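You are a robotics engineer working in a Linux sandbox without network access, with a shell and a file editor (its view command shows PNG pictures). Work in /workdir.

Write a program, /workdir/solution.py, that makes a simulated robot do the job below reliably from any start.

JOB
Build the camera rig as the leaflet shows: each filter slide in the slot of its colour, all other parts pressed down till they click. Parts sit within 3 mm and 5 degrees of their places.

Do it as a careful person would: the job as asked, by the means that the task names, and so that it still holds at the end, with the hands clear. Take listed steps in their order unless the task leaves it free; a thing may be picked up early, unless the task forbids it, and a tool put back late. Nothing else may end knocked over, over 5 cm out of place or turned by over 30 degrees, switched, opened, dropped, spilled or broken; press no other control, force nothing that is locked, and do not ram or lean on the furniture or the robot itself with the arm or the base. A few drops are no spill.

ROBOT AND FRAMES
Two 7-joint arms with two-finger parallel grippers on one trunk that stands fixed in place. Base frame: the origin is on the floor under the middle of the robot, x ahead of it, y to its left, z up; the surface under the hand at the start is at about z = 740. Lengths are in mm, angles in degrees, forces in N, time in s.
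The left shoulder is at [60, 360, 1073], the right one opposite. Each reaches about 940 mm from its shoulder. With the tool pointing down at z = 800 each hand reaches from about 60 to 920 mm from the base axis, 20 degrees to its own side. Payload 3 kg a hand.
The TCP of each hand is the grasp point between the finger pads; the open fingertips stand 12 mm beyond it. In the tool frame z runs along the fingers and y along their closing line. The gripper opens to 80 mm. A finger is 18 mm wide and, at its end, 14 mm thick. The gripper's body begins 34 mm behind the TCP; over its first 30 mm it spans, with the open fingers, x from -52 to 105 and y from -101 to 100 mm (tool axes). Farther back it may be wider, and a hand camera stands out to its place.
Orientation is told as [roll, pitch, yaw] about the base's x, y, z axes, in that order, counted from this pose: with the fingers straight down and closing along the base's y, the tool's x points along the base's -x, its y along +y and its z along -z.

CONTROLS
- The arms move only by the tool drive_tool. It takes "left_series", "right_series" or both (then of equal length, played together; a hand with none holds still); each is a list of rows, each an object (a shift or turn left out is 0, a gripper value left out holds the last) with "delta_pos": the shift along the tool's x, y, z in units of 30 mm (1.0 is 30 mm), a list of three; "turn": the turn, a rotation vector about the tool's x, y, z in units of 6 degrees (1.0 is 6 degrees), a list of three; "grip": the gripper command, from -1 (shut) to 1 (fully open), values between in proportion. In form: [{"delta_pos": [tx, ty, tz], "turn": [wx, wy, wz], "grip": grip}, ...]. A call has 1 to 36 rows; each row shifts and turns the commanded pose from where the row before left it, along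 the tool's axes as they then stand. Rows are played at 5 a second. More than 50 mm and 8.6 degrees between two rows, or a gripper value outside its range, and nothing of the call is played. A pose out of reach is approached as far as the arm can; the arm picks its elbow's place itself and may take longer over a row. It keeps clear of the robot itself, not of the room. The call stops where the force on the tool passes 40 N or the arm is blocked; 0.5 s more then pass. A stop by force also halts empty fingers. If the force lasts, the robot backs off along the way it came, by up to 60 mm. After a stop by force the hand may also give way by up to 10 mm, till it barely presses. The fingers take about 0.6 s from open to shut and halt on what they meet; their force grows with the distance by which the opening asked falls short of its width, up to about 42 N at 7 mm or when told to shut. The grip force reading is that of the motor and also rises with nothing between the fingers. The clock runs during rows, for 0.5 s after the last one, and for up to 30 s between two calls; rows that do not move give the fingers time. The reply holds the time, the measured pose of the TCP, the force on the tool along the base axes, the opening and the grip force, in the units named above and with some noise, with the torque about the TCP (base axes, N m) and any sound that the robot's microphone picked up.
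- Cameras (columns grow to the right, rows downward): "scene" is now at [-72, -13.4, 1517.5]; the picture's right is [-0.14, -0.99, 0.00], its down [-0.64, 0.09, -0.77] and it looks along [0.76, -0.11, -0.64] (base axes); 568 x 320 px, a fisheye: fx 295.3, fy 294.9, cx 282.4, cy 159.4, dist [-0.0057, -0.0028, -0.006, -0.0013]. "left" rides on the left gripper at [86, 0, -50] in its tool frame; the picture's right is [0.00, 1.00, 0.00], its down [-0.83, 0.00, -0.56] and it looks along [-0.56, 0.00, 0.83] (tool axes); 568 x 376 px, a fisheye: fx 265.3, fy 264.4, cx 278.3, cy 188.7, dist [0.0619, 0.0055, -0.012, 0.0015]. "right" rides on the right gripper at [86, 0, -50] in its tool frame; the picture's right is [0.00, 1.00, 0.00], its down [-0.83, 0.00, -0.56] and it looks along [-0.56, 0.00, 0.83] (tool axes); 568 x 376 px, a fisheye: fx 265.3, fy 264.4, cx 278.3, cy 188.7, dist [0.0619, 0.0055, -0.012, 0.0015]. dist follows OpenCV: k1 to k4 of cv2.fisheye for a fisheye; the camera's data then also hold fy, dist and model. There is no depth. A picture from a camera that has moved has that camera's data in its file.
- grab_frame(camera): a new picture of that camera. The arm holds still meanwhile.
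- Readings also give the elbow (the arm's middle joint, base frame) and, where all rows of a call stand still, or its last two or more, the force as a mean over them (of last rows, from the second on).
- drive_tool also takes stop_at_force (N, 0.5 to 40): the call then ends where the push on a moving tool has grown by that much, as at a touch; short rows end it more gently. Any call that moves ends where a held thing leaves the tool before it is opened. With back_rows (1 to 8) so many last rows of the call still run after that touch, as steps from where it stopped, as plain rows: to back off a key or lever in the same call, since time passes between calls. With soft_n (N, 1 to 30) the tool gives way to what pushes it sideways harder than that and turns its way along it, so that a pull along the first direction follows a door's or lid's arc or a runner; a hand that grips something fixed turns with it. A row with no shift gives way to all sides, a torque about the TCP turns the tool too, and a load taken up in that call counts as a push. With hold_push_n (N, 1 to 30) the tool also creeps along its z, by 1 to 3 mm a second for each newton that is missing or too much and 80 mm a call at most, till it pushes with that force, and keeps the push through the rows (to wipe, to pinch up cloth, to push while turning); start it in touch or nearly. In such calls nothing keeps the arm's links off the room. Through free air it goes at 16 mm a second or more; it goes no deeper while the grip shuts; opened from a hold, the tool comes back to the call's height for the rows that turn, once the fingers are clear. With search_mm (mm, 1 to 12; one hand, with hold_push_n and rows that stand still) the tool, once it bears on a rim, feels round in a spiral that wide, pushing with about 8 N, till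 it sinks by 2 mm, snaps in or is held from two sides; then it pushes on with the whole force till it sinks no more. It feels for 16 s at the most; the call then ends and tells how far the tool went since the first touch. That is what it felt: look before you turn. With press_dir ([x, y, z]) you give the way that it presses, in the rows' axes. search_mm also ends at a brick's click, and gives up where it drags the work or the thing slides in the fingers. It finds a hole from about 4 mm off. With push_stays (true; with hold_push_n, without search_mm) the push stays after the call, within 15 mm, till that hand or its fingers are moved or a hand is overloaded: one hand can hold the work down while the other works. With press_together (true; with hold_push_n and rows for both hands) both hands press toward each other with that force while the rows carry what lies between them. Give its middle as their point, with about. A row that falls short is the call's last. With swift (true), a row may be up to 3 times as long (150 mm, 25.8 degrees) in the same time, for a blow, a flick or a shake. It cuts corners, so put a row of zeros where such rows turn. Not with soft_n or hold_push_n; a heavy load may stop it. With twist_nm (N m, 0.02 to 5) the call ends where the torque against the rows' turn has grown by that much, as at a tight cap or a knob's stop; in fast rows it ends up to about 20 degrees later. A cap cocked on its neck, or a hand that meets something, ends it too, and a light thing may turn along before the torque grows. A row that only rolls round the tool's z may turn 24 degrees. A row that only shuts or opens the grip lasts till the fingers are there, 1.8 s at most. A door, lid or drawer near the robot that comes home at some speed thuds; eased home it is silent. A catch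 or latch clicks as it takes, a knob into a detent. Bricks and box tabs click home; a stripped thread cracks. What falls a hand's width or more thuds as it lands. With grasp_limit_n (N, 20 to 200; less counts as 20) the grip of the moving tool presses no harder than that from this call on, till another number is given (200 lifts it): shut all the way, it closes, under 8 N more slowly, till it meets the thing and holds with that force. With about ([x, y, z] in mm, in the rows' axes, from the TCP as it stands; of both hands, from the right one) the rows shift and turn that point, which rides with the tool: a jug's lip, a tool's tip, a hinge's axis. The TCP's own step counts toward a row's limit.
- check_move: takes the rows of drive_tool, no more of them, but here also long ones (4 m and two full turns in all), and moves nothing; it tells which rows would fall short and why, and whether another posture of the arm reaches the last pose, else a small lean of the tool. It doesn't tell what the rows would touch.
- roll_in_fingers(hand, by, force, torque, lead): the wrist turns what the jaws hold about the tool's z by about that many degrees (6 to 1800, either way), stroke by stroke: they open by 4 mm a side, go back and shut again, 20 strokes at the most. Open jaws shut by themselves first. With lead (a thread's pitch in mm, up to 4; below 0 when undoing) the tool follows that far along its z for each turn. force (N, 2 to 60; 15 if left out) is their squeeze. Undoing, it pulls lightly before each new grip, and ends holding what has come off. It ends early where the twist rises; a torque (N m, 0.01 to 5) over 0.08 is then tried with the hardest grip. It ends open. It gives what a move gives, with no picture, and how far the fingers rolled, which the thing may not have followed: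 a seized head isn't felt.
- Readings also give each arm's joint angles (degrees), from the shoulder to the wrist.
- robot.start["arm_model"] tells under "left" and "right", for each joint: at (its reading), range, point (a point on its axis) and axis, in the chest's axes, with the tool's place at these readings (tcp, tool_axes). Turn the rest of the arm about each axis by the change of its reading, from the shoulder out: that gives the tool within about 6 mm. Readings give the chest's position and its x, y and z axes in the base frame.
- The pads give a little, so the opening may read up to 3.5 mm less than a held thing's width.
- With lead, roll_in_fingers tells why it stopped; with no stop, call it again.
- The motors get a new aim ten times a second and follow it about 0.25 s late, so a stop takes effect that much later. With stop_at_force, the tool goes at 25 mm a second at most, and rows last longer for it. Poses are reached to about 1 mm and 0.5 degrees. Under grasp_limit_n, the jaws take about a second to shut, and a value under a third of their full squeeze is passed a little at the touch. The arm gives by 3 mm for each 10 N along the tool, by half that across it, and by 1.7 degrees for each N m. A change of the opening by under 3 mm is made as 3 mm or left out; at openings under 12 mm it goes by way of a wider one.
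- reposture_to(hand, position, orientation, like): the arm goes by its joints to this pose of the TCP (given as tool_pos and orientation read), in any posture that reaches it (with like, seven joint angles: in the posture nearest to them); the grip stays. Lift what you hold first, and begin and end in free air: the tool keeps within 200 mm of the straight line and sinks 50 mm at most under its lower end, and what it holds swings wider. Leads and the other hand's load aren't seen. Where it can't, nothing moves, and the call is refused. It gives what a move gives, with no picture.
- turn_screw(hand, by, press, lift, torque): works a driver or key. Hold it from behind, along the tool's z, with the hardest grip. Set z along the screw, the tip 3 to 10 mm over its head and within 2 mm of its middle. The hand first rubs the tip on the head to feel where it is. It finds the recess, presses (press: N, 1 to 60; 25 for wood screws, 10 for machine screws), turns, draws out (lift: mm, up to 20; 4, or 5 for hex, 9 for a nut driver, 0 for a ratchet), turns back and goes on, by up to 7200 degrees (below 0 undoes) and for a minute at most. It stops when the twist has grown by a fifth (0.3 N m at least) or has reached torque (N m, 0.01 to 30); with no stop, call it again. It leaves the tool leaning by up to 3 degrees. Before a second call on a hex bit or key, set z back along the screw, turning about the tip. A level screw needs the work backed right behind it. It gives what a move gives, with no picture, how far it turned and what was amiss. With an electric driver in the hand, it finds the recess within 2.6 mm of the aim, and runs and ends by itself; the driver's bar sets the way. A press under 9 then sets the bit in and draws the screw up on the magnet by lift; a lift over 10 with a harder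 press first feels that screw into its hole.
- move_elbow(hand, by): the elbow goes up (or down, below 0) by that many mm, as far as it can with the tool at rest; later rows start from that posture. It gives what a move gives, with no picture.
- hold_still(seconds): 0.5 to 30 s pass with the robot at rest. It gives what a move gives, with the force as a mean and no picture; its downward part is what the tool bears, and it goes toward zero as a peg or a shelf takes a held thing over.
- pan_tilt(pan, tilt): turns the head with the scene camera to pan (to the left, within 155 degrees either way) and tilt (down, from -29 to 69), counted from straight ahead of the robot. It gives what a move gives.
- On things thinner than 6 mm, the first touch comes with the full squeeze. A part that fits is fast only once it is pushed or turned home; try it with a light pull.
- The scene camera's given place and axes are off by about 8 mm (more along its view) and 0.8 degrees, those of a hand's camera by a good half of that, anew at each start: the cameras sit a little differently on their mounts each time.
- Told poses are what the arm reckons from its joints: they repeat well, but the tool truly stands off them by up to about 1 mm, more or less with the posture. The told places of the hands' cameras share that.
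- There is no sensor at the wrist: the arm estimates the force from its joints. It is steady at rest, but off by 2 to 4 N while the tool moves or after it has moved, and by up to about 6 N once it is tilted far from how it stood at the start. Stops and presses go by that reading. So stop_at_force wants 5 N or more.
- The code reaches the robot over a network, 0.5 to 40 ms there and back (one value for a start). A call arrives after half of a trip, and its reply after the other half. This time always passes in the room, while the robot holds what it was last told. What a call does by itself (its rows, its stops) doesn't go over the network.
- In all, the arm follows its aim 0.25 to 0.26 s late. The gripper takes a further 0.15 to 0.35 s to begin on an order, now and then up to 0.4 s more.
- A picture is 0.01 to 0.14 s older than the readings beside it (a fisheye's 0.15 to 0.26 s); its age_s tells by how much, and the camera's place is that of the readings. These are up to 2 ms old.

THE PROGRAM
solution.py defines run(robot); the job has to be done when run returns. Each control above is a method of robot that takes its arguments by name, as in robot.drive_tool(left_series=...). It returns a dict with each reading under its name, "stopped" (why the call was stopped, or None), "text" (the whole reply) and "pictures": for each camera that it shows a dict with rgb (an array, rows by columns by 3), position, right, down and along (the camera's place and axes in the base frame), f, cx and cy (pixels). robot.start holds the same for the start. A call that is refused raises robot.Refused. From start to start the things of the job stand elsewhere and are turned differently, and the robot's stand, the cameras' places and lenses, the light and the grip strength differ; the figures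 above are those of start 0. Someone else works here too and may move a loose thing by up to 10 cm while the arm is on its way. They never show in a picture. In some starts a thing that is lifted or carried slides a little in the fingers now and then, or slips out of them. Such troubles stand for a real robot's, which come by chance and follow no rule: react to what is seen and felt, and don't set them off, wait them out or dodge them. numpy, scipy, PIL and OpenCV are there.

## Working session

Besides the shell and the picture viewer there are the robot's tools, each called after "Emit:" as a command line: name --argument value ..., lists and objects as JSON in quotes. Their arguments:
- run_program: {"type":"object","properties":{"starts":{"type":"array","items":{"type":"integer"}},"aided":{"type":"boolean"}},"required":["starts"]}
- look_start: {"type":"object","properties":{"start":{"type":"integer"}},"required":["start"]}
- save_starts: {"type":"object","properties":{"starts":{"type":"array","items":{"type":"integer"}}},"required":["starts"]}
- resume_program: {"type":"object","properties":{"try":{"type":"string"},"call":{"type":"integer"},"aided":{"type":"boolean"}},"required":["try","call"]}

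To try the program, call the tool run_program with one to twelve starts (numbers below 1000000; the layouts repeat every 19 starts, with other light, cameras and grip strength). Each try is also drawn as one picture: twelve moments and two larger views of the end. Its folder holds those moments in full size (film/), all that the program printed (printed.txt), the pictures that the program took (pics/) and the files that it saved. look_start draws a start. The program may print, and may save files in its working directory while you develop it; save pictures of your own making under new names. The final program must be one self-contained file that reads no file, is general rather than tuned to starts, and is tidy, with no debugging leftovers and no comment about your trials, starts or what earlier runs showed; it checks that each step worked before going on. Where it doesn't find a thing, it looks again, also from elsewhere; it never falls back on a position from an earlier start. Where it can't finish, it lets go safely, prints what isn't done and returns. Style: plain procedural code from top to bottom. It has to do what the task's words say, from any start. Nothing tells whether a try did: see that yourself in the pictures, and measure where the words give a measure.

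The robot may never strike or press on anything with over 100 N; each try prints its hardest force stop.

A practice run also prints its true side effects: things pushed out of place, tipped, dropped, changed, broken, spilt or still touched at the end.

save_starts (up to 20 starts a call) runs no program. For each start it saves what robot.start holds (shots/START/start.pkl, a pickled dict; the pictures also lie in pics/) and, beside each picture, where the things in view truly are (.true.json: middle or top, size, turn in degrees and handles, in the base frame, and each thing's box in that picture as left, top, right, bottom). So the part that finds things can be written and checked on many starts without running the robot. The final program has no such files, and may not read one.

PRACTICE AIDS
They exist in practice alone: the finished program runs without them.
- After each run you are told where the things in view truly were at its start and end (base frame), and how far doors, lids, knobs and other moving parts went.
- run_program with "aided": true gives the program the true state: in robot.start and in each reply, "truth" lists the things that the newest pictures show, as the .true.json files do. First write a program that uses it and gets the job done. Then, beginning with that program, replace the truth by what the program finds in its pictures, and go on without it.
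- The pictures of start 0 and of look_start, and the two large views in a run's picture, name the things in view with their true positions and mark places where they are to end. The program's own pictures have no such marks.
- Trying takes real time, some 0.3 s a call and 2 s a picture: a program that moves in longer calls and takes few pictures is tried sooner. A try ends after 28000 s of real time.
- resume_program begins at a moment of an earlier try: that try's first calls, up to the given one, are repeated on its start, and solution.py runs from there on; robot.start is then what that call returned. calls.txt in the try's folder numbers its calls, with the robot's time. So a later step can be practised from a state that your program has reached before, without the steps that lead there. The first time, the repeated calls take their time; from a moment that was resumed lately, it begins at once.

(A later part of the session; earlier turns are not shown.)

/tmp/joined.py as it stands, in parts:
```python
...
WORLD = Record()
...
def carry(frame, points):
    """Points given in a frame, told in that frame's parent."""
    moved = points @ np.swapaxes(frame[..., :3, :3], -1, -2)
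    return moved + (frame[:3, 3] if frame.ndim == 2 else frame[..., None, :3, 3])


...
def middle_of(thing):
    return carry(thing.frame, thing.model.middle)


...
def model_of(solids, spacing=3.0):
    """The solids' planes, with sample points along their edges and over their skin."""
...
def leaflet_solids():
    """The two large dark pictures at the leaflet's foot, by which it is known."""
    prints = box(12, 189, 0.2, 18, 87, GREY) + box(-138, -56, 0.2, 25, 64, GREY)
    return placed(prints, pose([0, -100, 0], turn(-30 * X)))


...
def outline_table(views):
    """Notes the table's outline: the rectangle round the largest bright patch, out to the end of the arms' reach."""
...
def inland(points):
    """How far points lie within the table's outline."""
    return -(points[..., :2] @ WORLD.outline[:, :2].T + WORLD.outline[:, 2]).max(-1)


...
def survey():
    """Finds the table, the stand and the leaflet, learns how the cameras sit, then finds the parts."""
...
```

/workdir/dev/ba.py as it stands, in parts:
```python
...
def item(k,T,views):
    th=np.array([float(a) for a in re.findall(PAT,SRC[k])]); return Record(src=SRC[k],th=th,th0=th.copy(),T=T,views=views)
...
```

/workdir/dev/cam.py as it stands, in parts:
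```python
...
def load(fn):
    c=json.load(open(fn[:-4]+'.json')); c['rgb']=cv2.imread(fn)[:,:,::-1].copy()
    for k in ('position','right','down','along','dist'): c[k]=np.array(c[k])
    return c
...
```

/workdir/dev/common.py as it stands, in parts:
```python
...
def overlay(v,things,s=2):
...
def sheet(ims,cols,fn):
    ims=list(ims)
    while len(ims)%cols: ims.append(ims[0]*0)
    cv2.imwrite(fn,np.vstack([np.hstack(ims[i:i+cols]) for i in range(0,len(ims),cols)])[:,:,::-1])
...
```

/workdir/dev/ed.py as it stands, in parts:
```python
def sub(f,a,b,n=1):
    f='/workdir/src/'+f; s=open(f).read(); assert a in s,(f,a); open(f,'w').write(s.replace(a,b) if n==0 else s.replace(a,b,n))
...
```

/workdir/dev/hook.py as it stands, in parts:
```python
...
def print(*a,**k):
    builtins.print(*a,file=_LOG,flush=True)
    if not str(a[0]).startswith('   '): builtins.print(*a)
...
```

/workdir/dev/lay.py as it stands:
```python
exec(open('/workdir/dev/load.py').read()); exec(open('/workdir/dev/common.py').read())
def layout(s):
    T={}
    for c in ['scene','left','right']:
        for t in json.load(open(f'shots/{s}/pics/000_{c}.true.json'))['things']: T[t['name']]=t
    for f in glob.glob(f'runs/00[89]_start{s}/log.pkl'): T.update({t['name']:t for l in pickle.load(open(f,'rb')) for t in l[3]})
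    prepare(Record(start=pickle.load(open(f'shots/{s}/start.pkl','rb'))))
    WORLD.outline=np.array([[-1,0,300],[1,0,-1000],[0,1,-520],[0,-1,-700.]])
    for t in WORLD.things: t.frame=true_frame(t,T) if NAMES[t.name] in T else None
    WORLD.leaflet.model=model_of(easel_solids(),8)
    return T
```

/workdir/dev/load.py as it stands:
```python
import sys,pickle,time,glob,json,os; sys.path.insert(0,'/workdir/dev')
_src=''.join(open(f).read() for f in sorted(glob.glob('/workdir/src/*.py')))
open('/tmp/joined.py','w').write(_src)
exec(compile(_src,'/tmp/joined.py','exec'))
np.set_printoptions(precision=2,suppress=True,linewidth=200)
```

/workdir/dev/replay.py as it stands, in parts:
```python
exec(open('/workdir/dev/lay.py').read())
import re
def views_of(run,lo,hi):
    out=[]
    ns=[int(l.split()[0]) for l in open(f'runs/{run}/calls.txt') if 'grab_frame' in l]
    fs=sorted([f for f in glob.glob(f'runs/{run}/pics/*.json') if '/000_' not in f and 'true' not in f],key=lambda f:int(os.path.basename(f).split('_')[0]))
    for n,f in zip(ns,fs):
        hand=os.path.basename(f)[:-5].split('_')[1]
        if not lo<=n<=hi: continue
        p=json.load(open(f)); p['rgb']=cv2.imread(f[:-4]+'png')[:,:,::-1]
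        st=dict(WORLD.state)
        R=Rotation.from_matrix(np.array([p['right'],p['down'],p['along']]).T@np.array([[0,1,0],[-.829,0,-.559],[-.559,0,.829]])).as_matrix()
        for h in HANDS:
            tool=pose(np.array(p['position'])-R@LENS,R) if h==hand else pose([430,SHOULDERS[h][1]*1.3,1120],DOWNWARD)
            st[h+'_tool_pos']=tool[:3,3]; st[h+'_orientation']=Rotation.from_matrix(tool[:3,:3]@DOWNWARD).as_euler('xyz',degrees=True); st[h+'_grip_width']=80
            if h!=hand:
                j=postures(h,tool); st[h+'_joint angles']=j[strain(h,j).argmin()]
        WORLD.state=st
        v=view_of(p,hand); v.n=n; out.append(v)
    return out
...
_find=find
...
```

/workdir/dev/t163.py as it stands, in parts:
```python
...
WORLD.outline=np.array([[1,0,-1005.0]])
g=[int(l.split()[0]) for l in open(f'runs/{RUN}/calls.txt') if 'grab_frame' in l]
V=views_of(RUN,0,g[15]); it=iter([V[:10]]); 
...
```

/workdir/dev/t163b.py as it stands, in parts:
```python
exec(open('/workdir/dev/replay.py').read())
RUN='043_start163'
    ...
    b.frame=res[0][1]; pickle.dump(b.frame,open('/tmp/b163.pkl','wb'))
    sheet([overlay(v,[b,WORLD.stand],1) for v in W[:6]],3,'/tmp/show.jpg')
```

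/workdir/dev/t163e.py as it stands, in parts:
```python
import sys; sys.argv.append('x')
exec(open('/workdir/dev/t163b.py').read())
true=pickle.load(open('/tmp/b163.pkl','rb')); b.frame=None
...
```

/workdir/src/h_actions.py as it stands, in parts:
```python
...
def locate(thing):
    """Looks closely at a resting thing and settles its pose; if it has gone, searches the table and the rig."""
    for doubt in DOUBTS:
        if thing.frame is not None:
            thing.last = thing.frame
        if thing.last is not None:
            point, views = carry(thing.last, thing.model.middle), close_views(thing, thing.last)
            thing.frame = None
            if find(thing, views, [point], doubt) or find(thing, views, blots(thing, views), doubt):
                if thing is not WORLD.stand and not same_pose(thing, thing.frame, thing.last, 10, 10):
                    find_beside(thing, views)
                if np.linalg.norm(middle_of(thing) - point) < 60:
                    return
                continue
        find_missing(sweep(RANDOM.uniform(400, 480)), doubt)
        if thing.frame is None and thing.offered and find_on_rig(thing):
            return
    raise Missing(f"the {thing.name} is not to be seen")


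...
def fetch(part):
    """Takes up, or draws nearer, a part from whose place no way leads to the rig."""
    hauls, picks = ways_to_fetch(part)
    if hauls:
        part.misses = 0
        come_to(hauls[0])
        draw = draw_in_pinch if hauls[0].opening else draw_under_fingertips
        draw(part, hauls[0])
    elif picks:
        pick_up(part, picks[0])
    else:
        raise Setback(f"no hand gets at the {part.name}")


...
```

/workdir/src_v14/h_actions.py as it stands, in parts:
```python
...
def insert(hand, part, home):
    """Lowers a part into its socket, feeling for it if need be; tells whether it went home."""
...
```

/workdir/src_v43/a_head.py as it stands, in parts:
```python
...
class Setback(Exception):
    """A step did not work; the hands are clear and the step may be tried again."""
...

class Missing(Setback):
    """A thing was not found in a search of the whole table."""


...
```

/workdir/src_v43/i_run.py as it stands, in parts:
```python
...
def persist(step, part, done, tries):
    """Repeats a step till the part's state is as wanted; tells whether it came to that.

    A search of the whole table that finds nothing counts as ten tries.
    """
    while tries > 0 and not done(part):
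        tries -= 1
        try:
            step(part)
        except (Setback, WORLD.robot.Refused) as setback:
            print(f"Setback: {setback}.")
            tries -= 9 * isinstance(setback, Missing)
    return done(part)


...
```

View /workdir/runs/043_start159/film.png

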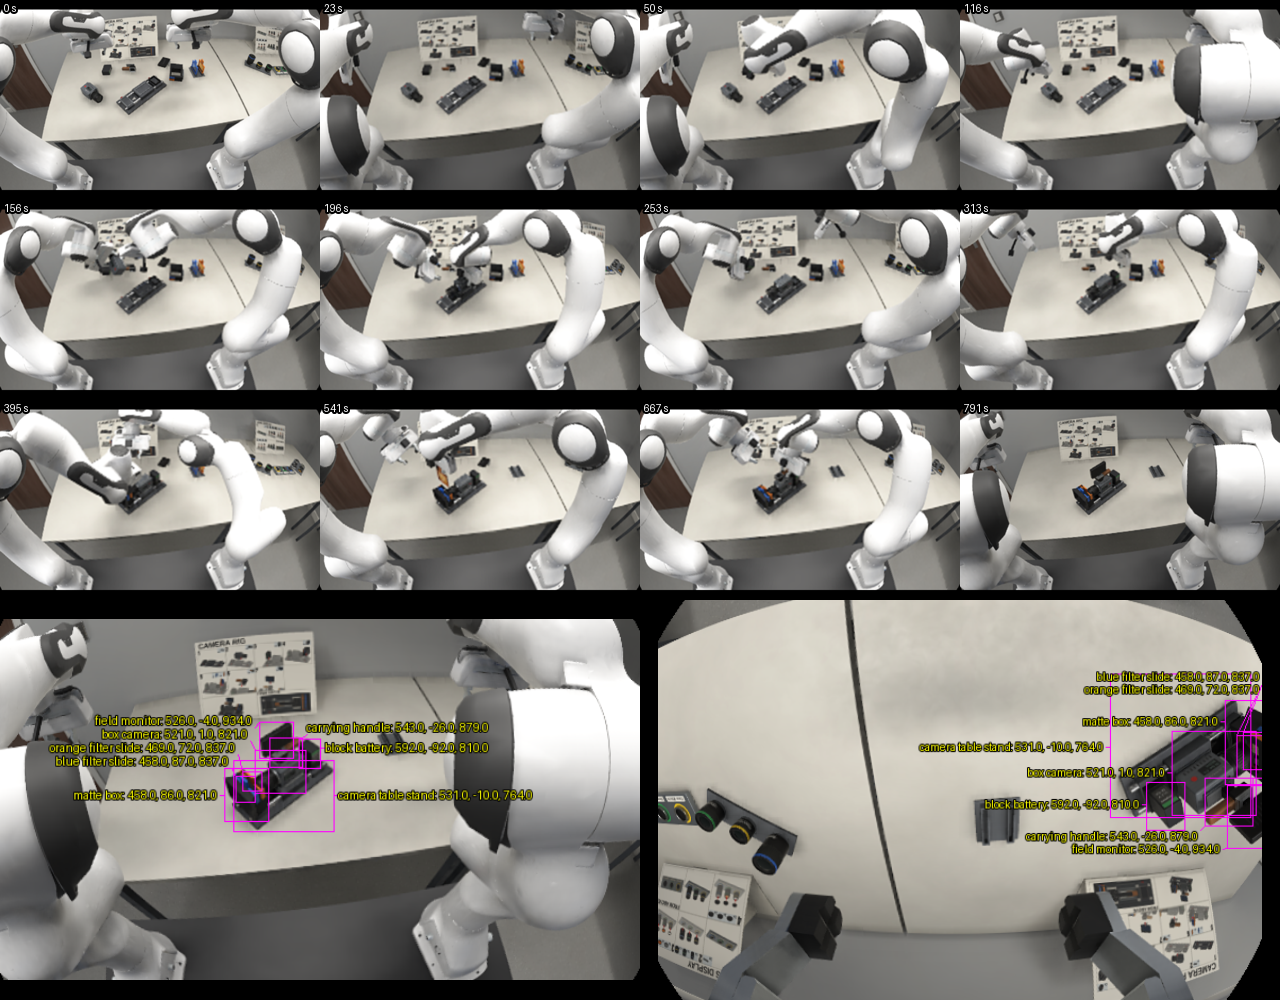

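```bash
cd /workdir; python3 - <<'E'
import sys; sys.path.insert(0,'/workdir/dev')
from ed import *
sub('a_head.py','''class Missing(Setback):
    """A thing was not found in a search of the whole table."""''','''class Impasse(Setback):
    """A thing was not found in a search of the whole table, or no hand gets at it."""''')
sub('h_actions.py','raise Missing(f"the {thing.name} is not to be seen")','raise Impasse(f"the {thing.name} is not to be seen")')
sub('h_actions.py','raise Setback(f"no hand gets at the {part.name}")','raise Impasse(f"no hand gets at the {part.name}")')
sub('i_run.py','''    """Repeats a step till the part's state is as wanted; tells whether it came to that.

    A search of the whole table that finds nothing counts as ten tries.
    """
''','''    """Repeats a step till the part's state is as wanted, an impasse counting as six tries; tells if it came to that."""
''')
sub('i_run.py','tries -= 9 * isinstance(setback, Missing)','tries -= 5 * isinstance(setback, Impasse)')
E
grep -n Missing src/*.py; awk 'length>120' src/*.py; cat src/*.py > solution.py; python3 -m py_compile solution.py; diff final_043.py solution.py; md5sum solution.py; cp solution.py final_044.py; rm -rf src_v44; cp -r src src_v44; grep -n -E "open\(|pickle|truth|import |TODO|debug" solution.py
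```

```text
33,34c33,34
< class Missing(Setback):
<     """A thing was not found in a search of the whole table."""
---
> class Impasse(Setback):
>     """A thing was not found in a search of the whole table, or no hand gets at it."""
1526c1526
<     raise Missing(f"the {thing.name} is not to be seen")
---
>     raise Impasse(f"the {thing.name} is not to be seen")
1724c1724
<         raise Setback(f"no hand gets at the {part.name}")
---
>         raise Impasse(f"no hand gets at the {part.name}")
1898,1901c1898
<     """Repeats a step till the part's state is as wanted; tells whether it came to that.
< 
<     A search of the whole table that finds nothing counts as ten tries.
<     """
---
>     """Repeats a step till the part's state is as wanted, an impasse counting as six tries; tells if it came to that."""
1908c1905
<             tries -= 9 * isinstance(setback, Missing)
---
>             tries -= 5 * isinstance(setback, Impasse)
949c56081d12248b026fa4b6e239b1ea  solution.py
7:import functools
8:import itertools
9:from types import SimpleNamespace as Record
11:import cv2
12:import numpy as np
13:from numpy.lib.stride_tricks import sliding_window_view
14:from scipy.linalg import block_diag
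15:from scipy.spatial import ConvexHull, cKDTree
16:from scipy.spatial.transform import Rotation
```

Emit:
run_program --starts '[147,148,149,150,151,152,153,166,167,168,169,170]'

```text
start 147: the program ran to its end; ended at 917 s after 677 calls; force stops 0; side effects: none; picture: runs/044_start147/film.png
truly, at the start (base frame, mm): camera table stand middle [594.0, 128.0, 764.0], turned -170.0 degrees; orange filter slide middle [578.0, -434.0, 794.0], turned -118.0 degrees; blue filter slide middle [600.0, -391.0, 794.0], turned -118.0 degrees; box camera middle [670.0, 464.0, 768.0], turned 74.0 degrees; block battery middle [828.0, 393.0, 758.0], turned -24.0 degrees; matte box middle [597.0, -116.0, 767.0], turned -126.0 degrees; carrying handle middle [494.0, 336.0, 756.0], turned -100.0 degrees; field monitor middle [763.0, -98.0, 751.0], turned -23.0 degrees
truly, at the end (base frame, mm): camera table stand middle [594.0, 128.0, 764.0], turned -170.0 degrees; orange filter slide middle [493.0, 111.0, 836.0], turned 10.0 degrees; blue filter slide middle [474.0, 107.0, 836.0], turned 10.0 degrees; box camera middle [579.0, 125.0, 821.0], turned -170.0 degrees; block battery middle [695.0, 145.0, 810.0], turned 10.0 degrees; matte box middle [475.0, 108.0, 820.0], turned -170.0 degrees; carrying handle middle [614.0, 131.0, 879.0], turned -170.0 degrees; field monitor middle [586.0, 127.0, 934.0], turned -170.0 degrees; slotted holder middle [587.0, -412.0, 750.0], turned -118.0 degrees
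Setback: the camera has left the fingers.
Setback: the camera is not where it was.
Setback: the orange slide has left the fingers.
The rig is built.

start 148: the program ran to its end; ended at 921 s after 667 calls; force stops 0; side effects: none; picture: runs/044_start148/film.png
truly, at the start (base frame, mm): camera table stand middle [521.0, -174.0, 764.0], turned 40.0 degrees; orange filter slide middle [639.0, -505.0, 794.0], turned -73.0 degrees; blue filter slide middle [625.0, -459.0, 794.0], turned -73.0 degrees; box camera middle [555.0, 146.0, 768.0], turned -11.0 degrees; block battery middle [699.0, 258.0, 758.0], turned 37.0 degrees; matte box middle [736.0, -306.0, 767.0], turned 1.0 degrees; carrying handle middle [738.0, 102.0, 756.0], turned -73.0 degrees; field monitor middle [734.0, -94.0, 751.0], turned 141.0 degrees; slotted holder middle [632.0, -482.0, 750.0], turned -73.0 degrees
truly, at the end (base frame, mm): camera table stand middle [520.0, -174.0, 764.0], turned 40.0 degrees; orange filter slide middle [600.0, -109.0, 836.0], turned 40.0 degrees; blue filter slide middle [614.0, -97.0, 836.0], turned 40.0 degrees; box camera middle [532.0, -165.0, 821.0], turned 39.0 degrees; block battery middle [442.0, -240.0, 810.0], turned 40.0 degrees; matte box middle [613.0, -97.0, 820.0], turned 40.0 degrees; carrying handle middle [505.0, -187.0, 879.0], turned 40.0 degrees; field monitor middle [527.0, -169.0, 934.0], turned 40.0 degrees; slotted holder middle [632.0, -482.0, 750.0], turned -73.0 degrees
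Setback: the battery has left the fingers.
Setback: the matte box is not where it was.
The rig is built.

start 149: the program ran to its end; ended at 820 s after 608 calls; force stops 0; side effects: none; picture: runs/044_start149/film.png
truly, at the start (base frame, mm): camera table stand middle [517.0, -2.0, 764.0], turned -153.0 degrees; orange filter slide middle [640.0, -389.0, 794.0], turned -108.0 degrees; blue filter slide middle [655.0, -343.0, 794.0], turned -108.0 degrees; box camera middle [483.0, 283.0, 768.0], turned -162.0 degrees; block battery middle [671.0, 486.0, 758.0], turned -138.0 degrees; matte box middle [587.0, -210.0, 767.0], turned -155.0 degrees; carrying handle middle [803.0, 100.0, 756.0], turned -13.0 degrees; field monitor middle [737.0, -29.0, 751.0], turned -91.0 degrees; slotted holder middle [647.0, -366.0, 750.0], turned -108.0 degrees
truly, at the end (base frame, mm): camera table stand middle [517.0, -2.0, 764.0], turned -153.0 degrees; orange filter slide middle [427.0, -49.0, 836.0], turned -152.0 degrees; blue filter slide middle [409.0, -58.0, 836.0], turned -152.0 degrees; box camera middle [504.0, -9.0, 821.0], turned -152.0 degrees; block battery middle [608.0, 45.0, 810.0], turned 28.0 degrees; matte box middle [410.0, -57.0, 820.0], turned -152.0 degrees; carrying handle middle [535.0, 8.0, 879.0], turned -152.0 degrees; field monitor middle [510.0, -5.0, 934.0], turned -153.0 degrees; slotted holder middle [647.0, -366.0, 750.0], turned -108.0 degrees
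The rig is built.

start 150: the program ran to its end; ended at 957 s after 688 calls; force stops 1, the hardest at 40 N; side effects: none; picture: runs/044_start150/film.png
truly, at the start (base frame, mm): camera table stand middle [535.0, -40.0, 764.0], turned 8.0 degrees; orange filter slide middle [678.0, -565.0, 794.0], turned -71.0 degrees; blue filter slide middle [662.0, -520.0, 794.0], turned -71.0 degrees; box camera middle [739.0, 143.0, 768.0], turned 84.0 degrees; block battery middle [499.0, 143.0, 758.0], turned 78.0 degrees; matte box middle [673.0, -280.0, 767.0], turned 116.0 degrees; carrying handle middle [615.0, 345.0, 756.0], turned -47.0 degrees; field monitor middle [658.0, -417.0, 751.0], turned -102.0 degrees; leaflet middle [924.0, -150.0, 873.0], turned -90.0 degrees
truly, at the end (base frame, mm): camera table stand middle [535.0, -40.0, 764.0], turned 8.0 degrees; orange filter slide middle [637.0, -27.0, 836.0], turned 8.0 degrees; blue filter slide middle [656.0, -24.0, 836.0], turned 7.0 degrees; box camera middle [550.0, -38.0, 821.0], turned 8.0 degrees; block battery middle [434.0, -54.0, 810.0], turned -172.0 degrees; matte box middle [655.0, -25.0, 820.0], turned 8.0 degrees; carrying handle middle [515.0, -43.0, 879.0], turned 7.0 degrees; field monitor middle [543.0, -39.0, 934.0], turned 7.0 degrees
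truly, parts that move: light switch rocker turns from -7 (shut) to 7 (open) degrees: 7 at the start, 7 to 7 on the way, 7 at the end
Setback: the camera has left the fingers.
Setback: the matte box has left the fingers.
Setback: the matte box has left the fingers.
Setback: the matte box has left the fingers.
The rig is built.

start 151: the program ran to its end; ended at 834 s after 620 calls; force stops 0; side effects: none; picture: runs/044_start151/film.png
truly, at the start (base frame, mm): camera table stand middle [633.0, 44.0, 764.0], turned -16.0 degrees; orange filter slide middle [547.0, -468.0, 794.0], turned -78.0 degrees; blue filter slide middle [537.0, -421.0, 794.0], turned -78.0 degrees; box camera middle [655.0, 264.0, 768.0], turned 169.0 degrees; block battery middle [814.0, 337.0, 758.0], turned -8.0 degrees; matte box middle [526.0, -267.0, 767.0], turned 98.0 degrees; carrying handle middle [699.0, -138.0, 756.0], turned 120.0 degrees; field monitor middle [684.0, -283.0, 751.0], turned -145.0 degrees; slotted holder middle [542.0, -445.0, 750.0], turned -78.0 degrees; leaflet middle [924.0, -55.0, 873.0], turned -92.0 degrees
truly, at the end (base frame, mm): camera table stand middle [633.0, 44.0, 764.0], turned -16.0 degrees; orange filter slide middle [731.0, 16.0, 836.0], turned -16.0 degrees; blue filter slide middle [749.0, 10.0, 836.0], turned -17.0 degrees; box camera middle [647.0, 40.0, 821.0], turned -16.0 degrees; block battery middle [534.0, 72.0, 810.0], turned 164.0 degrees; matte box middle [749.0, 10.0, 820.0], turned -16.0 degrees; carrying handle middle [614.0, 49.0, 879.0], turned -16.0 degrees; field monitor middle [640.0, 41.0, 934.0], turned -15.0 degrees; slotted holder middle [542.0, -445.0, 750.0], turned -78.0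 degrees
Setback: the orange slide has left the fingers.
The rig is built.

start 152: the program ran to its end; ended at 1716 s after 1290 calls; force stops 0; side effects: none; picture: runs/044_start152/film.png
truly, at the start (base frame, mm): camera table stand middle [554.0, 2.0, 764.0], turned 3.0 degrees; orange filter slide middle [615.0, -493.0, 794.0], turned -83.0 degrees; blue filter slide middle [610.0, -445.0, 794.0], turned -83.0 degrees; box camera middle [470.0, 250.0, 768.0], turned 168.0 degrees; block battery middle [689.0, 312.0, 758.0], turned -146.0 degrees; matte box middle [828.0, -399.0, 767.0], turned 79.0 degrees; carrying handle middle [781.0, -116.0, 756.0], turned 106.0 degrees; field monitor middle [679.0, -268.0, 751.0], turned 161.0 degrees; slotted holder middle [613.0, -469.0, 750.0], turned -83.0 degrees
truly, at the end (base frame, mm): camera table stand middle [554.0, 2.0, 764.0], turned 3.0 degrees; orange filter slide middle [615.0, -493.0, 794.0], turned -83.0 degrees; blue filter slide middle [610.0, -445.0, 794.0], turned -83.0 degrees; box camera middle [569.0, 3.0, 821.0], turned 3.0 degrees; block battery middle [453.0, -2.0, 810.0], turned -178.0 degrees; matte box middle [828.0, -399.0, 767.0], turned 79.0 degrees; carrying handle middle [781.0, -116.0, 756.0], turned 106.0 degrees; field monitor middle [679.0, -268.0, 751.0], turned 161.0 degrees; slotted holder middle [613.0, -469.0, 750.0], turned -83.0 degrees
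Setback: the matte box is not to be seen.
Setback: the matte box is not to be seen.
Setback: the matte box is not to be seen.
Setback: the matte box is not to be seen.
Setback: the matte box is not to be seen.
Not built in: matte box, blue slide, orange slide, handle, monitor

start 153: the program ran to its end; ended at 831 s after 612 calls; force stops 0; side effects: none; picture: runs/044_start153/film.png
truly, at the start (base frame, mm): camera table stand middle [576.0, -51.0, 764.0], turned 162.0 degrees; orange filter slide middle [603.0, -424.0, 794.0], turned -108.0 degrees; blue filter slide middle [618.0, -378.0, 794.0], turned -108.0 degrees; box camera middle [591.0, 220.0, 768.0], turned 153.0 degrees; block battery middle [817.0, 343.0, 758.0], turned 33.0 degrees; matte box middle [592.0, -238.0, 767.0], turned -107.0 degrees; carrying handle middle [704.0, 103.0, 756.0], turned 9.0 degrees; field monitor middle [742.0, -415.0, 751.0], turned -109.0 degrees; slotted holder middle [610.0, -401.0, 750.0], turned -108.0 degrees; leaflet middle [884.0, -73.0, 873.0], turned -85.0 degrees
truly, at the end (base frame, mm): camera table stand middle [576.0, -51.0, 764.0], turned 162.0 degrees; orange filter slide middle [478.0, -18.0, 836.0], turned -18.0 degrees; blue filter slide middle [461.0, -13.0, 836.0], turned -18.0 degrees; box camera middle [562.0, -46.0, 821.0], turned 162.0 degrees; block battery middle [673.0, -82.0, 810.0], turned 162.0 degrees; matte box middle [462.0, -13.0, 820.0], turned 162.0 degrees; carrying handle middle [595.0, -57.0, 879.0], turned 162.0 degrees; field monitor middle [568.0, -48.0, 934.0], turned 162.0 degrees; slotted holder middle [610.0, -401.0, 750.0], turned -108.0 degrees
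Setback: the battery has left the fingers.
Setback: the matte box has shifted in the fingers.
The rig is built.

start 166: the program ran to its end; ended at 920 s after 669 calls; force stops 0; side effects: none; picture: runs/044_start166/film.png
truly, at the start (base frame, mm): camera table stand middle [594.0, 128.0, 764.0], turned -170.0 degrees; orange filter slide middle [578.0, -434.0, 794.0], turned -118.0 degrees; blue filter slide middle [600.0, -391.0, 794.0], turned -118.0 degrees; box camera middle [670.0, 464.0, 768.0], turned 74.0 degrees; block battery middle [828.0, 393.0, 758.0], turned -24.0 degrees; matte box middle [597.0, -115.0, 767.0], turned -126.0 degrees; carrying handle middle [494.0, 336.0, 756.0], turned -100.0 degrees; field monitor middle [763.0, -98.0, 751.0], turned -23.0 degrees; leaflet middle [942.0, -25.0, 873.0], turned -88.0 degrees; slotted holder middle [589.0, -412.0, 750.0], turned -118.0 degrees
truly, at the end (base frame, mm): camera table stand middle [594.0, 128.0, 764.0], turned -170.0 degrees; orange filter slide middle [493.0, 111.0, 836.0], turned 10.0 degrees; blue filter slide middle [474.0, 108.0, 836.0], turned 10.0 degrees; box camera middle [579.0, 126.0, 821.0], turned -171.0 degrees; block battery middle [695.0, 145.0, 810.0], turned -171.0 degrees; matte box middle [475.0, 108.0, 820.0], turned -170.0 degrees; carrying handle middle [614.0, 132.0, 879.0], turned -170.0 degrees; field monitor middle [586.0, 127.0, 934.0], turned -170.0 degrees; slotted holder middle [589.0, -412.0, 750.0], turned -118.0 degrees
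Setback: the matte box is not where it was.
Setback: the monitor has left the fingers.
The rig is built.

start 167: the program ran to its end; ended at 920 s after 673 calls; force stops 0; side effects: none; picture: runs/044_start167/film.png
truly, at the start (base frame, mm): camera table stand middle [521.0, -174.0, 764.0], turned 40.0 degrees; orange filter slide middle [639.0, -505.0, 794.0], turned -73.0 degrees; blue filter slide middle [626.0, -459.0, 794.0], turned -73.0 degrees; box camera middle [555.0, 147.0, 768.0], turned -11.0 degrees; block battery middle [699.0, 258.0, 758.0], turned 37.0 degrees; matte box middle [736.0, -305.0, 767.0], turned 1.0 degrees; carrying handle middle [738.0, 102.0, 756.0], turned -73.0 degrees; field monitor middle [734.0, -94.0, 751.0], turned 141.0 degrees; slotted holder middle [633.0, -482.0, 750.0], turned -73.0 degrees
truly, at the end (base frame, mm): camera table stand middle [521.0, -174.0, 764.0], turned 40.0 degrees; orange filter slide middle [599.0, -109.0, 836.0], turned 40.0 degrees; blue filter slide middle [614.0, -97.0, 836.0], turned 40.0 degrees; box camera middle [532.0, -165.0, 821.0], turned 39.0 degrees; block battery middle [442.0, -239.0, 810.0], turned -140.0 degrees; matte box middle [613.0, -97.0, 820.0], turned 40.0 degrees; carrying handle middle [505.0, -187.0, 879.0], turned 39.0 degrees; field monitor middle [527.0, -169.0, 934.0], turned 40.0 degrees; slotted holder middle [633.0, -482.0, 750.0], turned -73.0 degrees
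The rig is built.

start 168: the program ran to its end; ended at 844 s after 602 calls; force stops 0; side effects: none; picture: runs/044_start168/film.png
truly, at the start (base frame, mm): camera table stand middle [517.0, -2.0, 764.0], turned -153.0 degrees; orange filter slide middle [639.0, -389.0, 794.0], turned -108.0 degrees; blue filter slide middle [655.0, -343.0, 794.0], turned -108.0 degrees; box camera middle [483.0, 283.0, 768.0], turned -162.0 degrees; block battery middle [671.0, 486.0, 758.0], turned -138.0 degrees; matte box middle [587.0, -210.0, 767.0], turned -155.0 degrees; carrying handle middle [803.0, 100.0, 756.0], turned -13.0 degrees; field monitor middle [737.0, -29.0, 751.0], turned -91.0 degrees; slotted holder middle [647.0, -366.0, 750.0], turned -108.0 degrees
truly, at the end (base frame, mm): camera table stand middle [517.0, -2.0, 764.0], turned -153.0 degrees; orange filter slide middle [426.0, -49.0, 836.0], turned -153.0 degrees; blue filter slide middle [410.0, -58.0, 836.0], turned -152.0 degrees; box camera middle [504.0, -9.0, 821.0], turned -152.0 degrees; block battery middle [608.0, 45.0, 810.0], turned 28.0 degrees; matte box middle [410.0, -57.0, 820.0], turned -153.0 degrees; carrying handle middle [535.0, 7.0, 879.0], turned -152.0 degrees; field monitor middle [510.0, -6.0, 934.0], turned -153.0 degrees; slotted holder middle [647.0, -366.0, 750.0], turned -108.0 degrees
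Setback: the camera has left the fingers.
The rig is built.

start 169: the program ran to its end; ended at 827 s after 612 calls; force stops 0; side effects: none; picture: runs/044_start169/film.png
truly, at the start (base frame, mm): camera table stand middle [535.0, -41.0, 764.0], turned 7.0 degrees; orange filter slide middle [678.0, -566.0, 794.0], turned -71.0 degrees; blue filter slide middle [662.0, -520.0, 794.0], turned -71.0 degrees; box camera middle [739.0, 143.0, 768.0], turned 84.0 degrees; block battery middle [499.0, 143.0, 758.0], turned 78.0 degrees; matte box middle [673.0, -280.0, 767.0], turned 116.0 degrees; carrying handle middle [615.0, 345.0, 756.0], turned -47.0 degrees; field monitor middle [657.0, -417.0, 751.0], turned -102.0 degrees
truly, at the end (base frame, mm): camera table stand middle [535.0, -41.0, 764.0], turned 7.0 degrees; orange filter slide middle [636.0, -27.0, 836.0], turned 7.0 degrees; blue filter slide middle [656.0, -24.0, 836.0], turned 7.0 degrees; box camera middle [550.0, -39.0, 821.0], turned 7.0 degrees; block battery middle [434.0, -54.0, 810.0], turned -173.0 degrees; matte box middle [655.0, -25.0, 820.0], turned 8.0 degrees; carrying handle middle [515.0, -43.0, 879.0], turned 7.0 degrees; field monitor middle [543.0, -40.0, 934.0], turned 8.0 degrees; slotted holder middle [670.0, -543.0, 750.0], turned -71.0 degrees
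truly, parts that move: light switch rocker turns from -7 (shut) to 7 (open) degrees: 7 at the start, 7 to 7 on the way, 7 at the end
The rig is built.

start 170: the program ran to its end; ended at 819 s after 596 calls; force stops 0; side effects: none; picture: runs/044_start170/film.png
truly, at the start (base frame, mm): camera table stand middle [633.0, 43.0, 764.0], turned -16.0 degrees; orange filter slide middle [547.0, -468.0, 794.0], turned -78.0 degrees; blue filter slide middle [537.0, -421.0, 794.0], turned -78.0 degrees; box camera middle [655.0, 263.0, 768.0], turned 168.0 degrees; block battery middle [814.0, 337.0, 758.0], turned -8.0 degrees; matte box middle [526.0, -267.0, 767.0], turned 98.0 degrees; carrying handle middle [699.0, -139.0, 756.0], turned 120.0 degrees; field monitor middle [683.0, -283.0, 751.0], turned -145.0 degrees; slotted holder middle [542.0, -445.0, 750.0], turned -78.0 degrees
truly, at the end (base frame, mm): camera table stand middle [633.0, 43.0, 764.0], turned -16.0 degrees; orange filter slide middle [731.0, 15.0, 836.0], turned -16.0 degrees; blue filter slide middle [750.0, 10.0, 836.0], turned -16.0 degrees; box camera middle [647.0, 39.0, 821.0], turned -16.0 degrees; block battery middle [535.0, 71.0, 810.0], turned 164.0 degrees; matte box middle [749.0, 10.0, 820.0], turned -16.0 degrees; carrying handle middle [614.0, 49.0, 879.0], turned -16.0 degrees; field monitor middle [640.0, 41.0, 934.0], turned -15.0 degrees; slotted holder middle [542.0, -445.0, 750.0], turned -78.0 degrees
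The rig is built.
```

View /workdir/runs/044_start152/film.png

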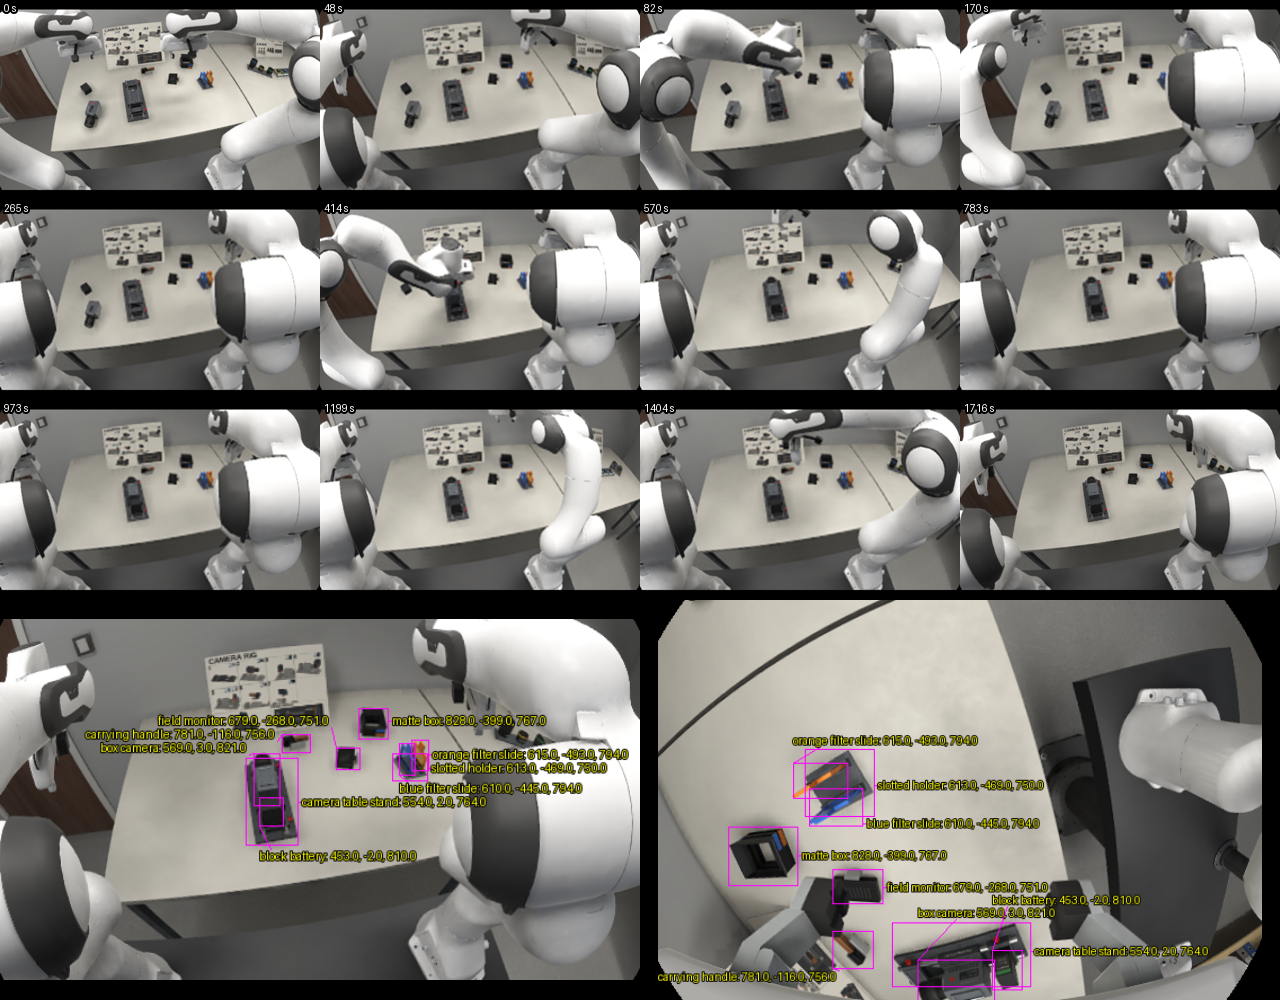

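```bash
cd /workdir; cat > dev/t152.py <<'E'
exec(open('/workdir/dev/replay.py').read())
RUN=sys.argv[1]
layout(0)
for t in WORLD.things: t.frame=None
WORLD.leaflet.model=model_of(leaflet_solids(),3.0)
g=[int(l.split()[0]) for l in open(f'runs/{RUN}/calls.txt') if 'grab_frame' in l]
print(g[:70])
V=views_of(RUN,0,g[15]); it=iter([V[:10]]); 
def sweep(h):
    return next(it,[])
la=iter([V[10:13],V[13:16]]); look_around=lambda *a:next(la); park=lambda h:None
_fit=fit; LAST=[]
def fit(*a,**k):
    LAST.append(_fit(*a,**k)); return LAST[-1]
_likeness=likeness; LK=[]
def likeness(thing,frames,*a):
    r=_likeness(thing,frames,*a)
    if len(a)==1: LK.append((r[0].item()+LAST[-1][1],r[0].item(),LAST[-1][1],carry(frames[0],thing.model.middle)))
    return r
def find(thing,views,places,*a):
    if not views: return False
    LK.clear(); r=_find(thing,views,places,*a)
    print('find',thing.name,r,len(places),[('%.2f=%.2f+%.2f'%x[:3],x[3].round()) for x in sorted(LK,key=lambda x:-x[0])[:2]],middle_of(thing) if r else ''); return r
try: survey()
except Exception as e: print(repr(e))
print(WORLD.outline,WORLD.tones,WORLD.mounts,WORLD.table)
pickle.dump(dict(frames={t.name:t.frame for t in WORLD.things},table=WORLD.table,mounts=WORLD.mounts,tones=WORLD.tones,outline=WORLD.outline),open('/tmp/s_%s.pkl'%RUN,'wb'))
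sheet([overlay(v,WORLD.things,1) for v in V[:12]],3,'/tmp/show.jpg')
E
python3 dev/t152.py 044_start152
```

```text
[5, 9, 12, 16, 20, 23, 27, 30, 34, 38, 44, 48, 52, 58, 62, 66, 70, 74, 77, 81, 84, 89, 93, 96, 100, 103, 108, 112, 115, 119, 122, 127, 131, 134, 138, 141, 146, 150, 153, 157, 161, 166, 170, 173, 177, 181, 186, 190, 193, 197, 200, 205, 209, 212, 216, 219, 224, 229, 236, 238, 243, 247, 252, 254, 262, 270, 271, 272, 274, 275]
find stand True 24 [('1.34=0.92+0.42', array([557.,   3., 756.])), ('1.17=0.89+0.28', array([559.,   3., 756.]))] [556.75   2.61 755.79]
find leaflet True 24 [('1.33=0.84+0.49', array([892., -70., 777.])), ('0.84=0.55+0.29', array([277., 480., 785.]))] [892.48 -69.98 777.24]
find blue slide False 0 [] 
find orange slide False 2 [('0.52=0.48+0.04', array([ 808., -169.,  744.])), ('0.48=0.44+0.04', array([ 824., -159.,  745.]))] 
find camera True 24 [('1.51=0.91+0.61', array([470., 252., 768.])), ('1.38=0.88+0.50', array([470., 253., 768.]))] [470.01 251.59 768.21]
find matte box False 24 [('0.97=0.84+0.13', array([248., 442., 786.])), ('0.90=0.81+0.09', array([251., 447., 787.]))] 
find monitor False 24 [('1.19=0.88+0.31', array([702., 310., 752.])), ('1.16=0.88+0.28', array([692., 324., 752.]))] 
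find handle True 24 [('1.55=0.90+0.65', array([ 782., -117.,  756.])), ('0.95=0.78+0.17', array([ 785., -115.,  760.]))] [ 781.73 -116.62  756.2 ]
find battery True 24 [('1.69=0.97+0.72', array([689., 313., 758.])), ('1.66=0.96+0.71', array([689., 313., 758.]))] [688.99 312.89 757.99]
[[    1.       0.   -1005.  ]
 [   -0.12     0.99  -602.68]
 [   -0.99    -0.12   275.41]
 [    0.12    -0.99  -251.67]] {'left': 1.0710899745810563, 'right': 1.0562670647522143} {'left': array([-1.86,  4.02, -7.77,  0.02,  0.15, -0.29]), 'right': array([ 3.95,  1.13, -5.48, -0.21, -0.01, -0.47])} 740.4904815613103
```

View /tmp/show.jpg

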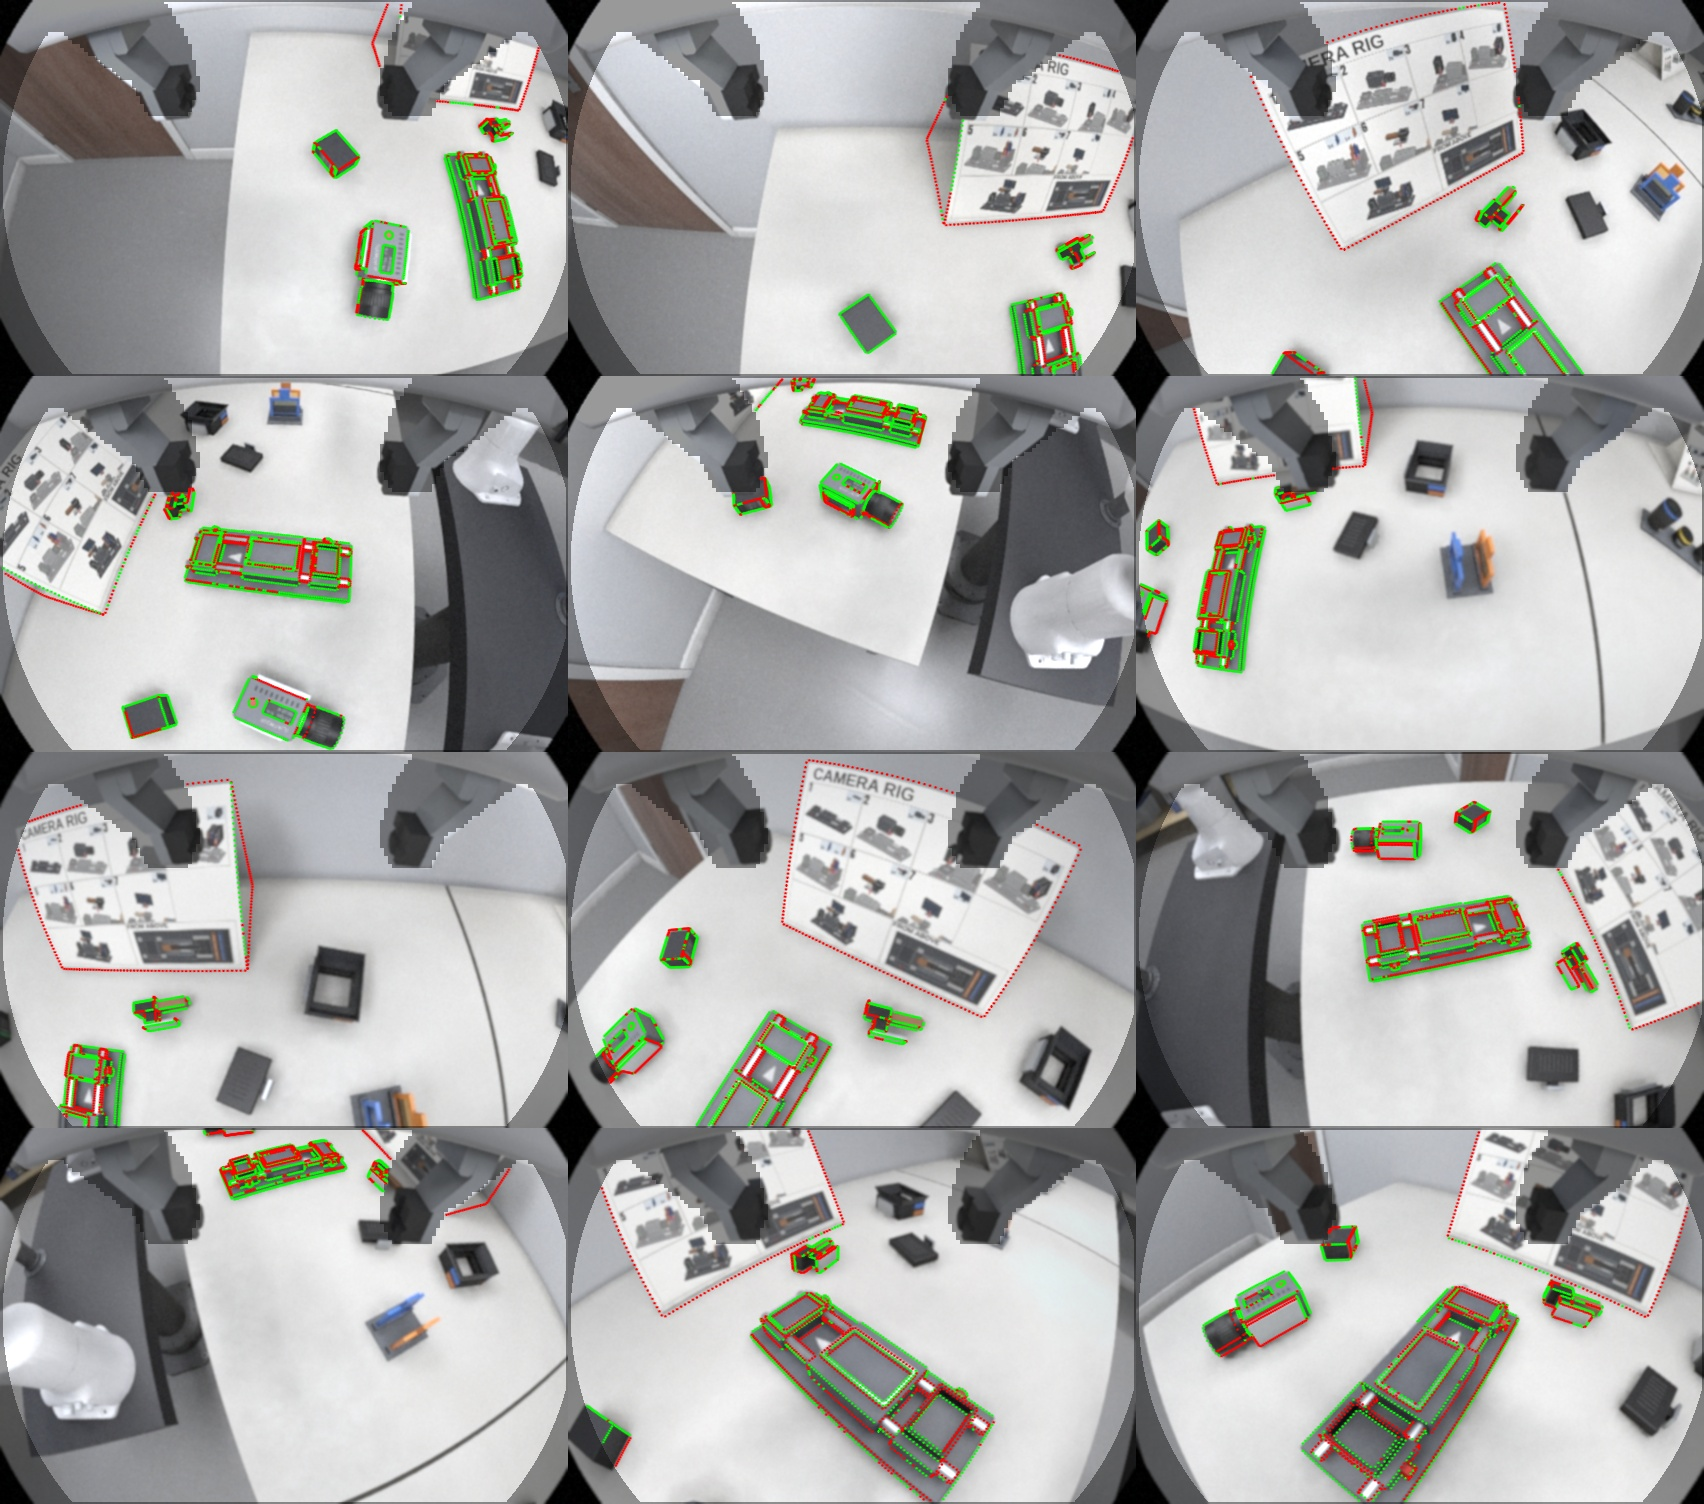

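```bash
cd /workdir; cat > dev/tout.py <<'E'
exec(open('/workdir/dev/replay.py').read())
from multiprocessing import Pool
def one(RUN):
    layout(0)
    for t in WORLD.things: t.frame=None
    g=[int(l.split()[0]) for l in open(f'runs/{RUN}/calls.txt') if 'grab_frame' in l]
    n=10 if int(RUN[:3])>=42 else 8
    V=views_of(RUN,0,g[n-1])
    WORLD.outline=np.array([[1,0,-1005.0]])
    points,marks,shown=table_map(V)
    return RUN,(points,marks,shown)
runs=sorted(os.path.basename(d) for p in ('02[5-8]','039','04[234]') for d in glob.glob('runs/%s_*'%p))
with Pool(8) as P: pickle.dump(dict(P.map(one,runs)),open('/tmp/maps.pkl','wb'))
E
nproc; time OMP_NUM_THREADS=1 python3 dev/tout.py; cat > dev/tout2.py <<'E'
exec(open('/workdir/dev/lay.py').read())
M=pickle.load(open('/tmp/maps.pkl','rb')); ims=[]
for r,(points,marks,shown) in M.items():
    if r[:3] not in sys.argv[1:]: continue
    table_map=lambda v:(points,marks,shown)
    outline_table(None)
    bright=np.uint8(shown&(marks<0.03)&(points[...,0]<1005)); lab=cv2.connectedComponents(cv2.erode(bright,np.ones((3,3))))[1]
    im=np.uint8(np.random.default_rng(1).integers(70,255,(999,3))[lab]*(lab>0)[...,None]); im[np.abs(inland(points))<5]=(0,0,255)
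    im=cv2.resize(im[20:150][::-1,::-1],None,fx=1.5,fy=1.5,interpolation=cv2.INTER_NEAREST); cv2.putText(im,r,(3,12),0,0.45,(255,255,255),1); ims.append(im)
sheet([i[...,::-1] for i in ims],6,'/tmp/show.jpg')
E
python3 dev/tout2.py 042 043 044
```

```text
2
real	0m44.156s
user	1m17.407s
sys	0m7.164s
```

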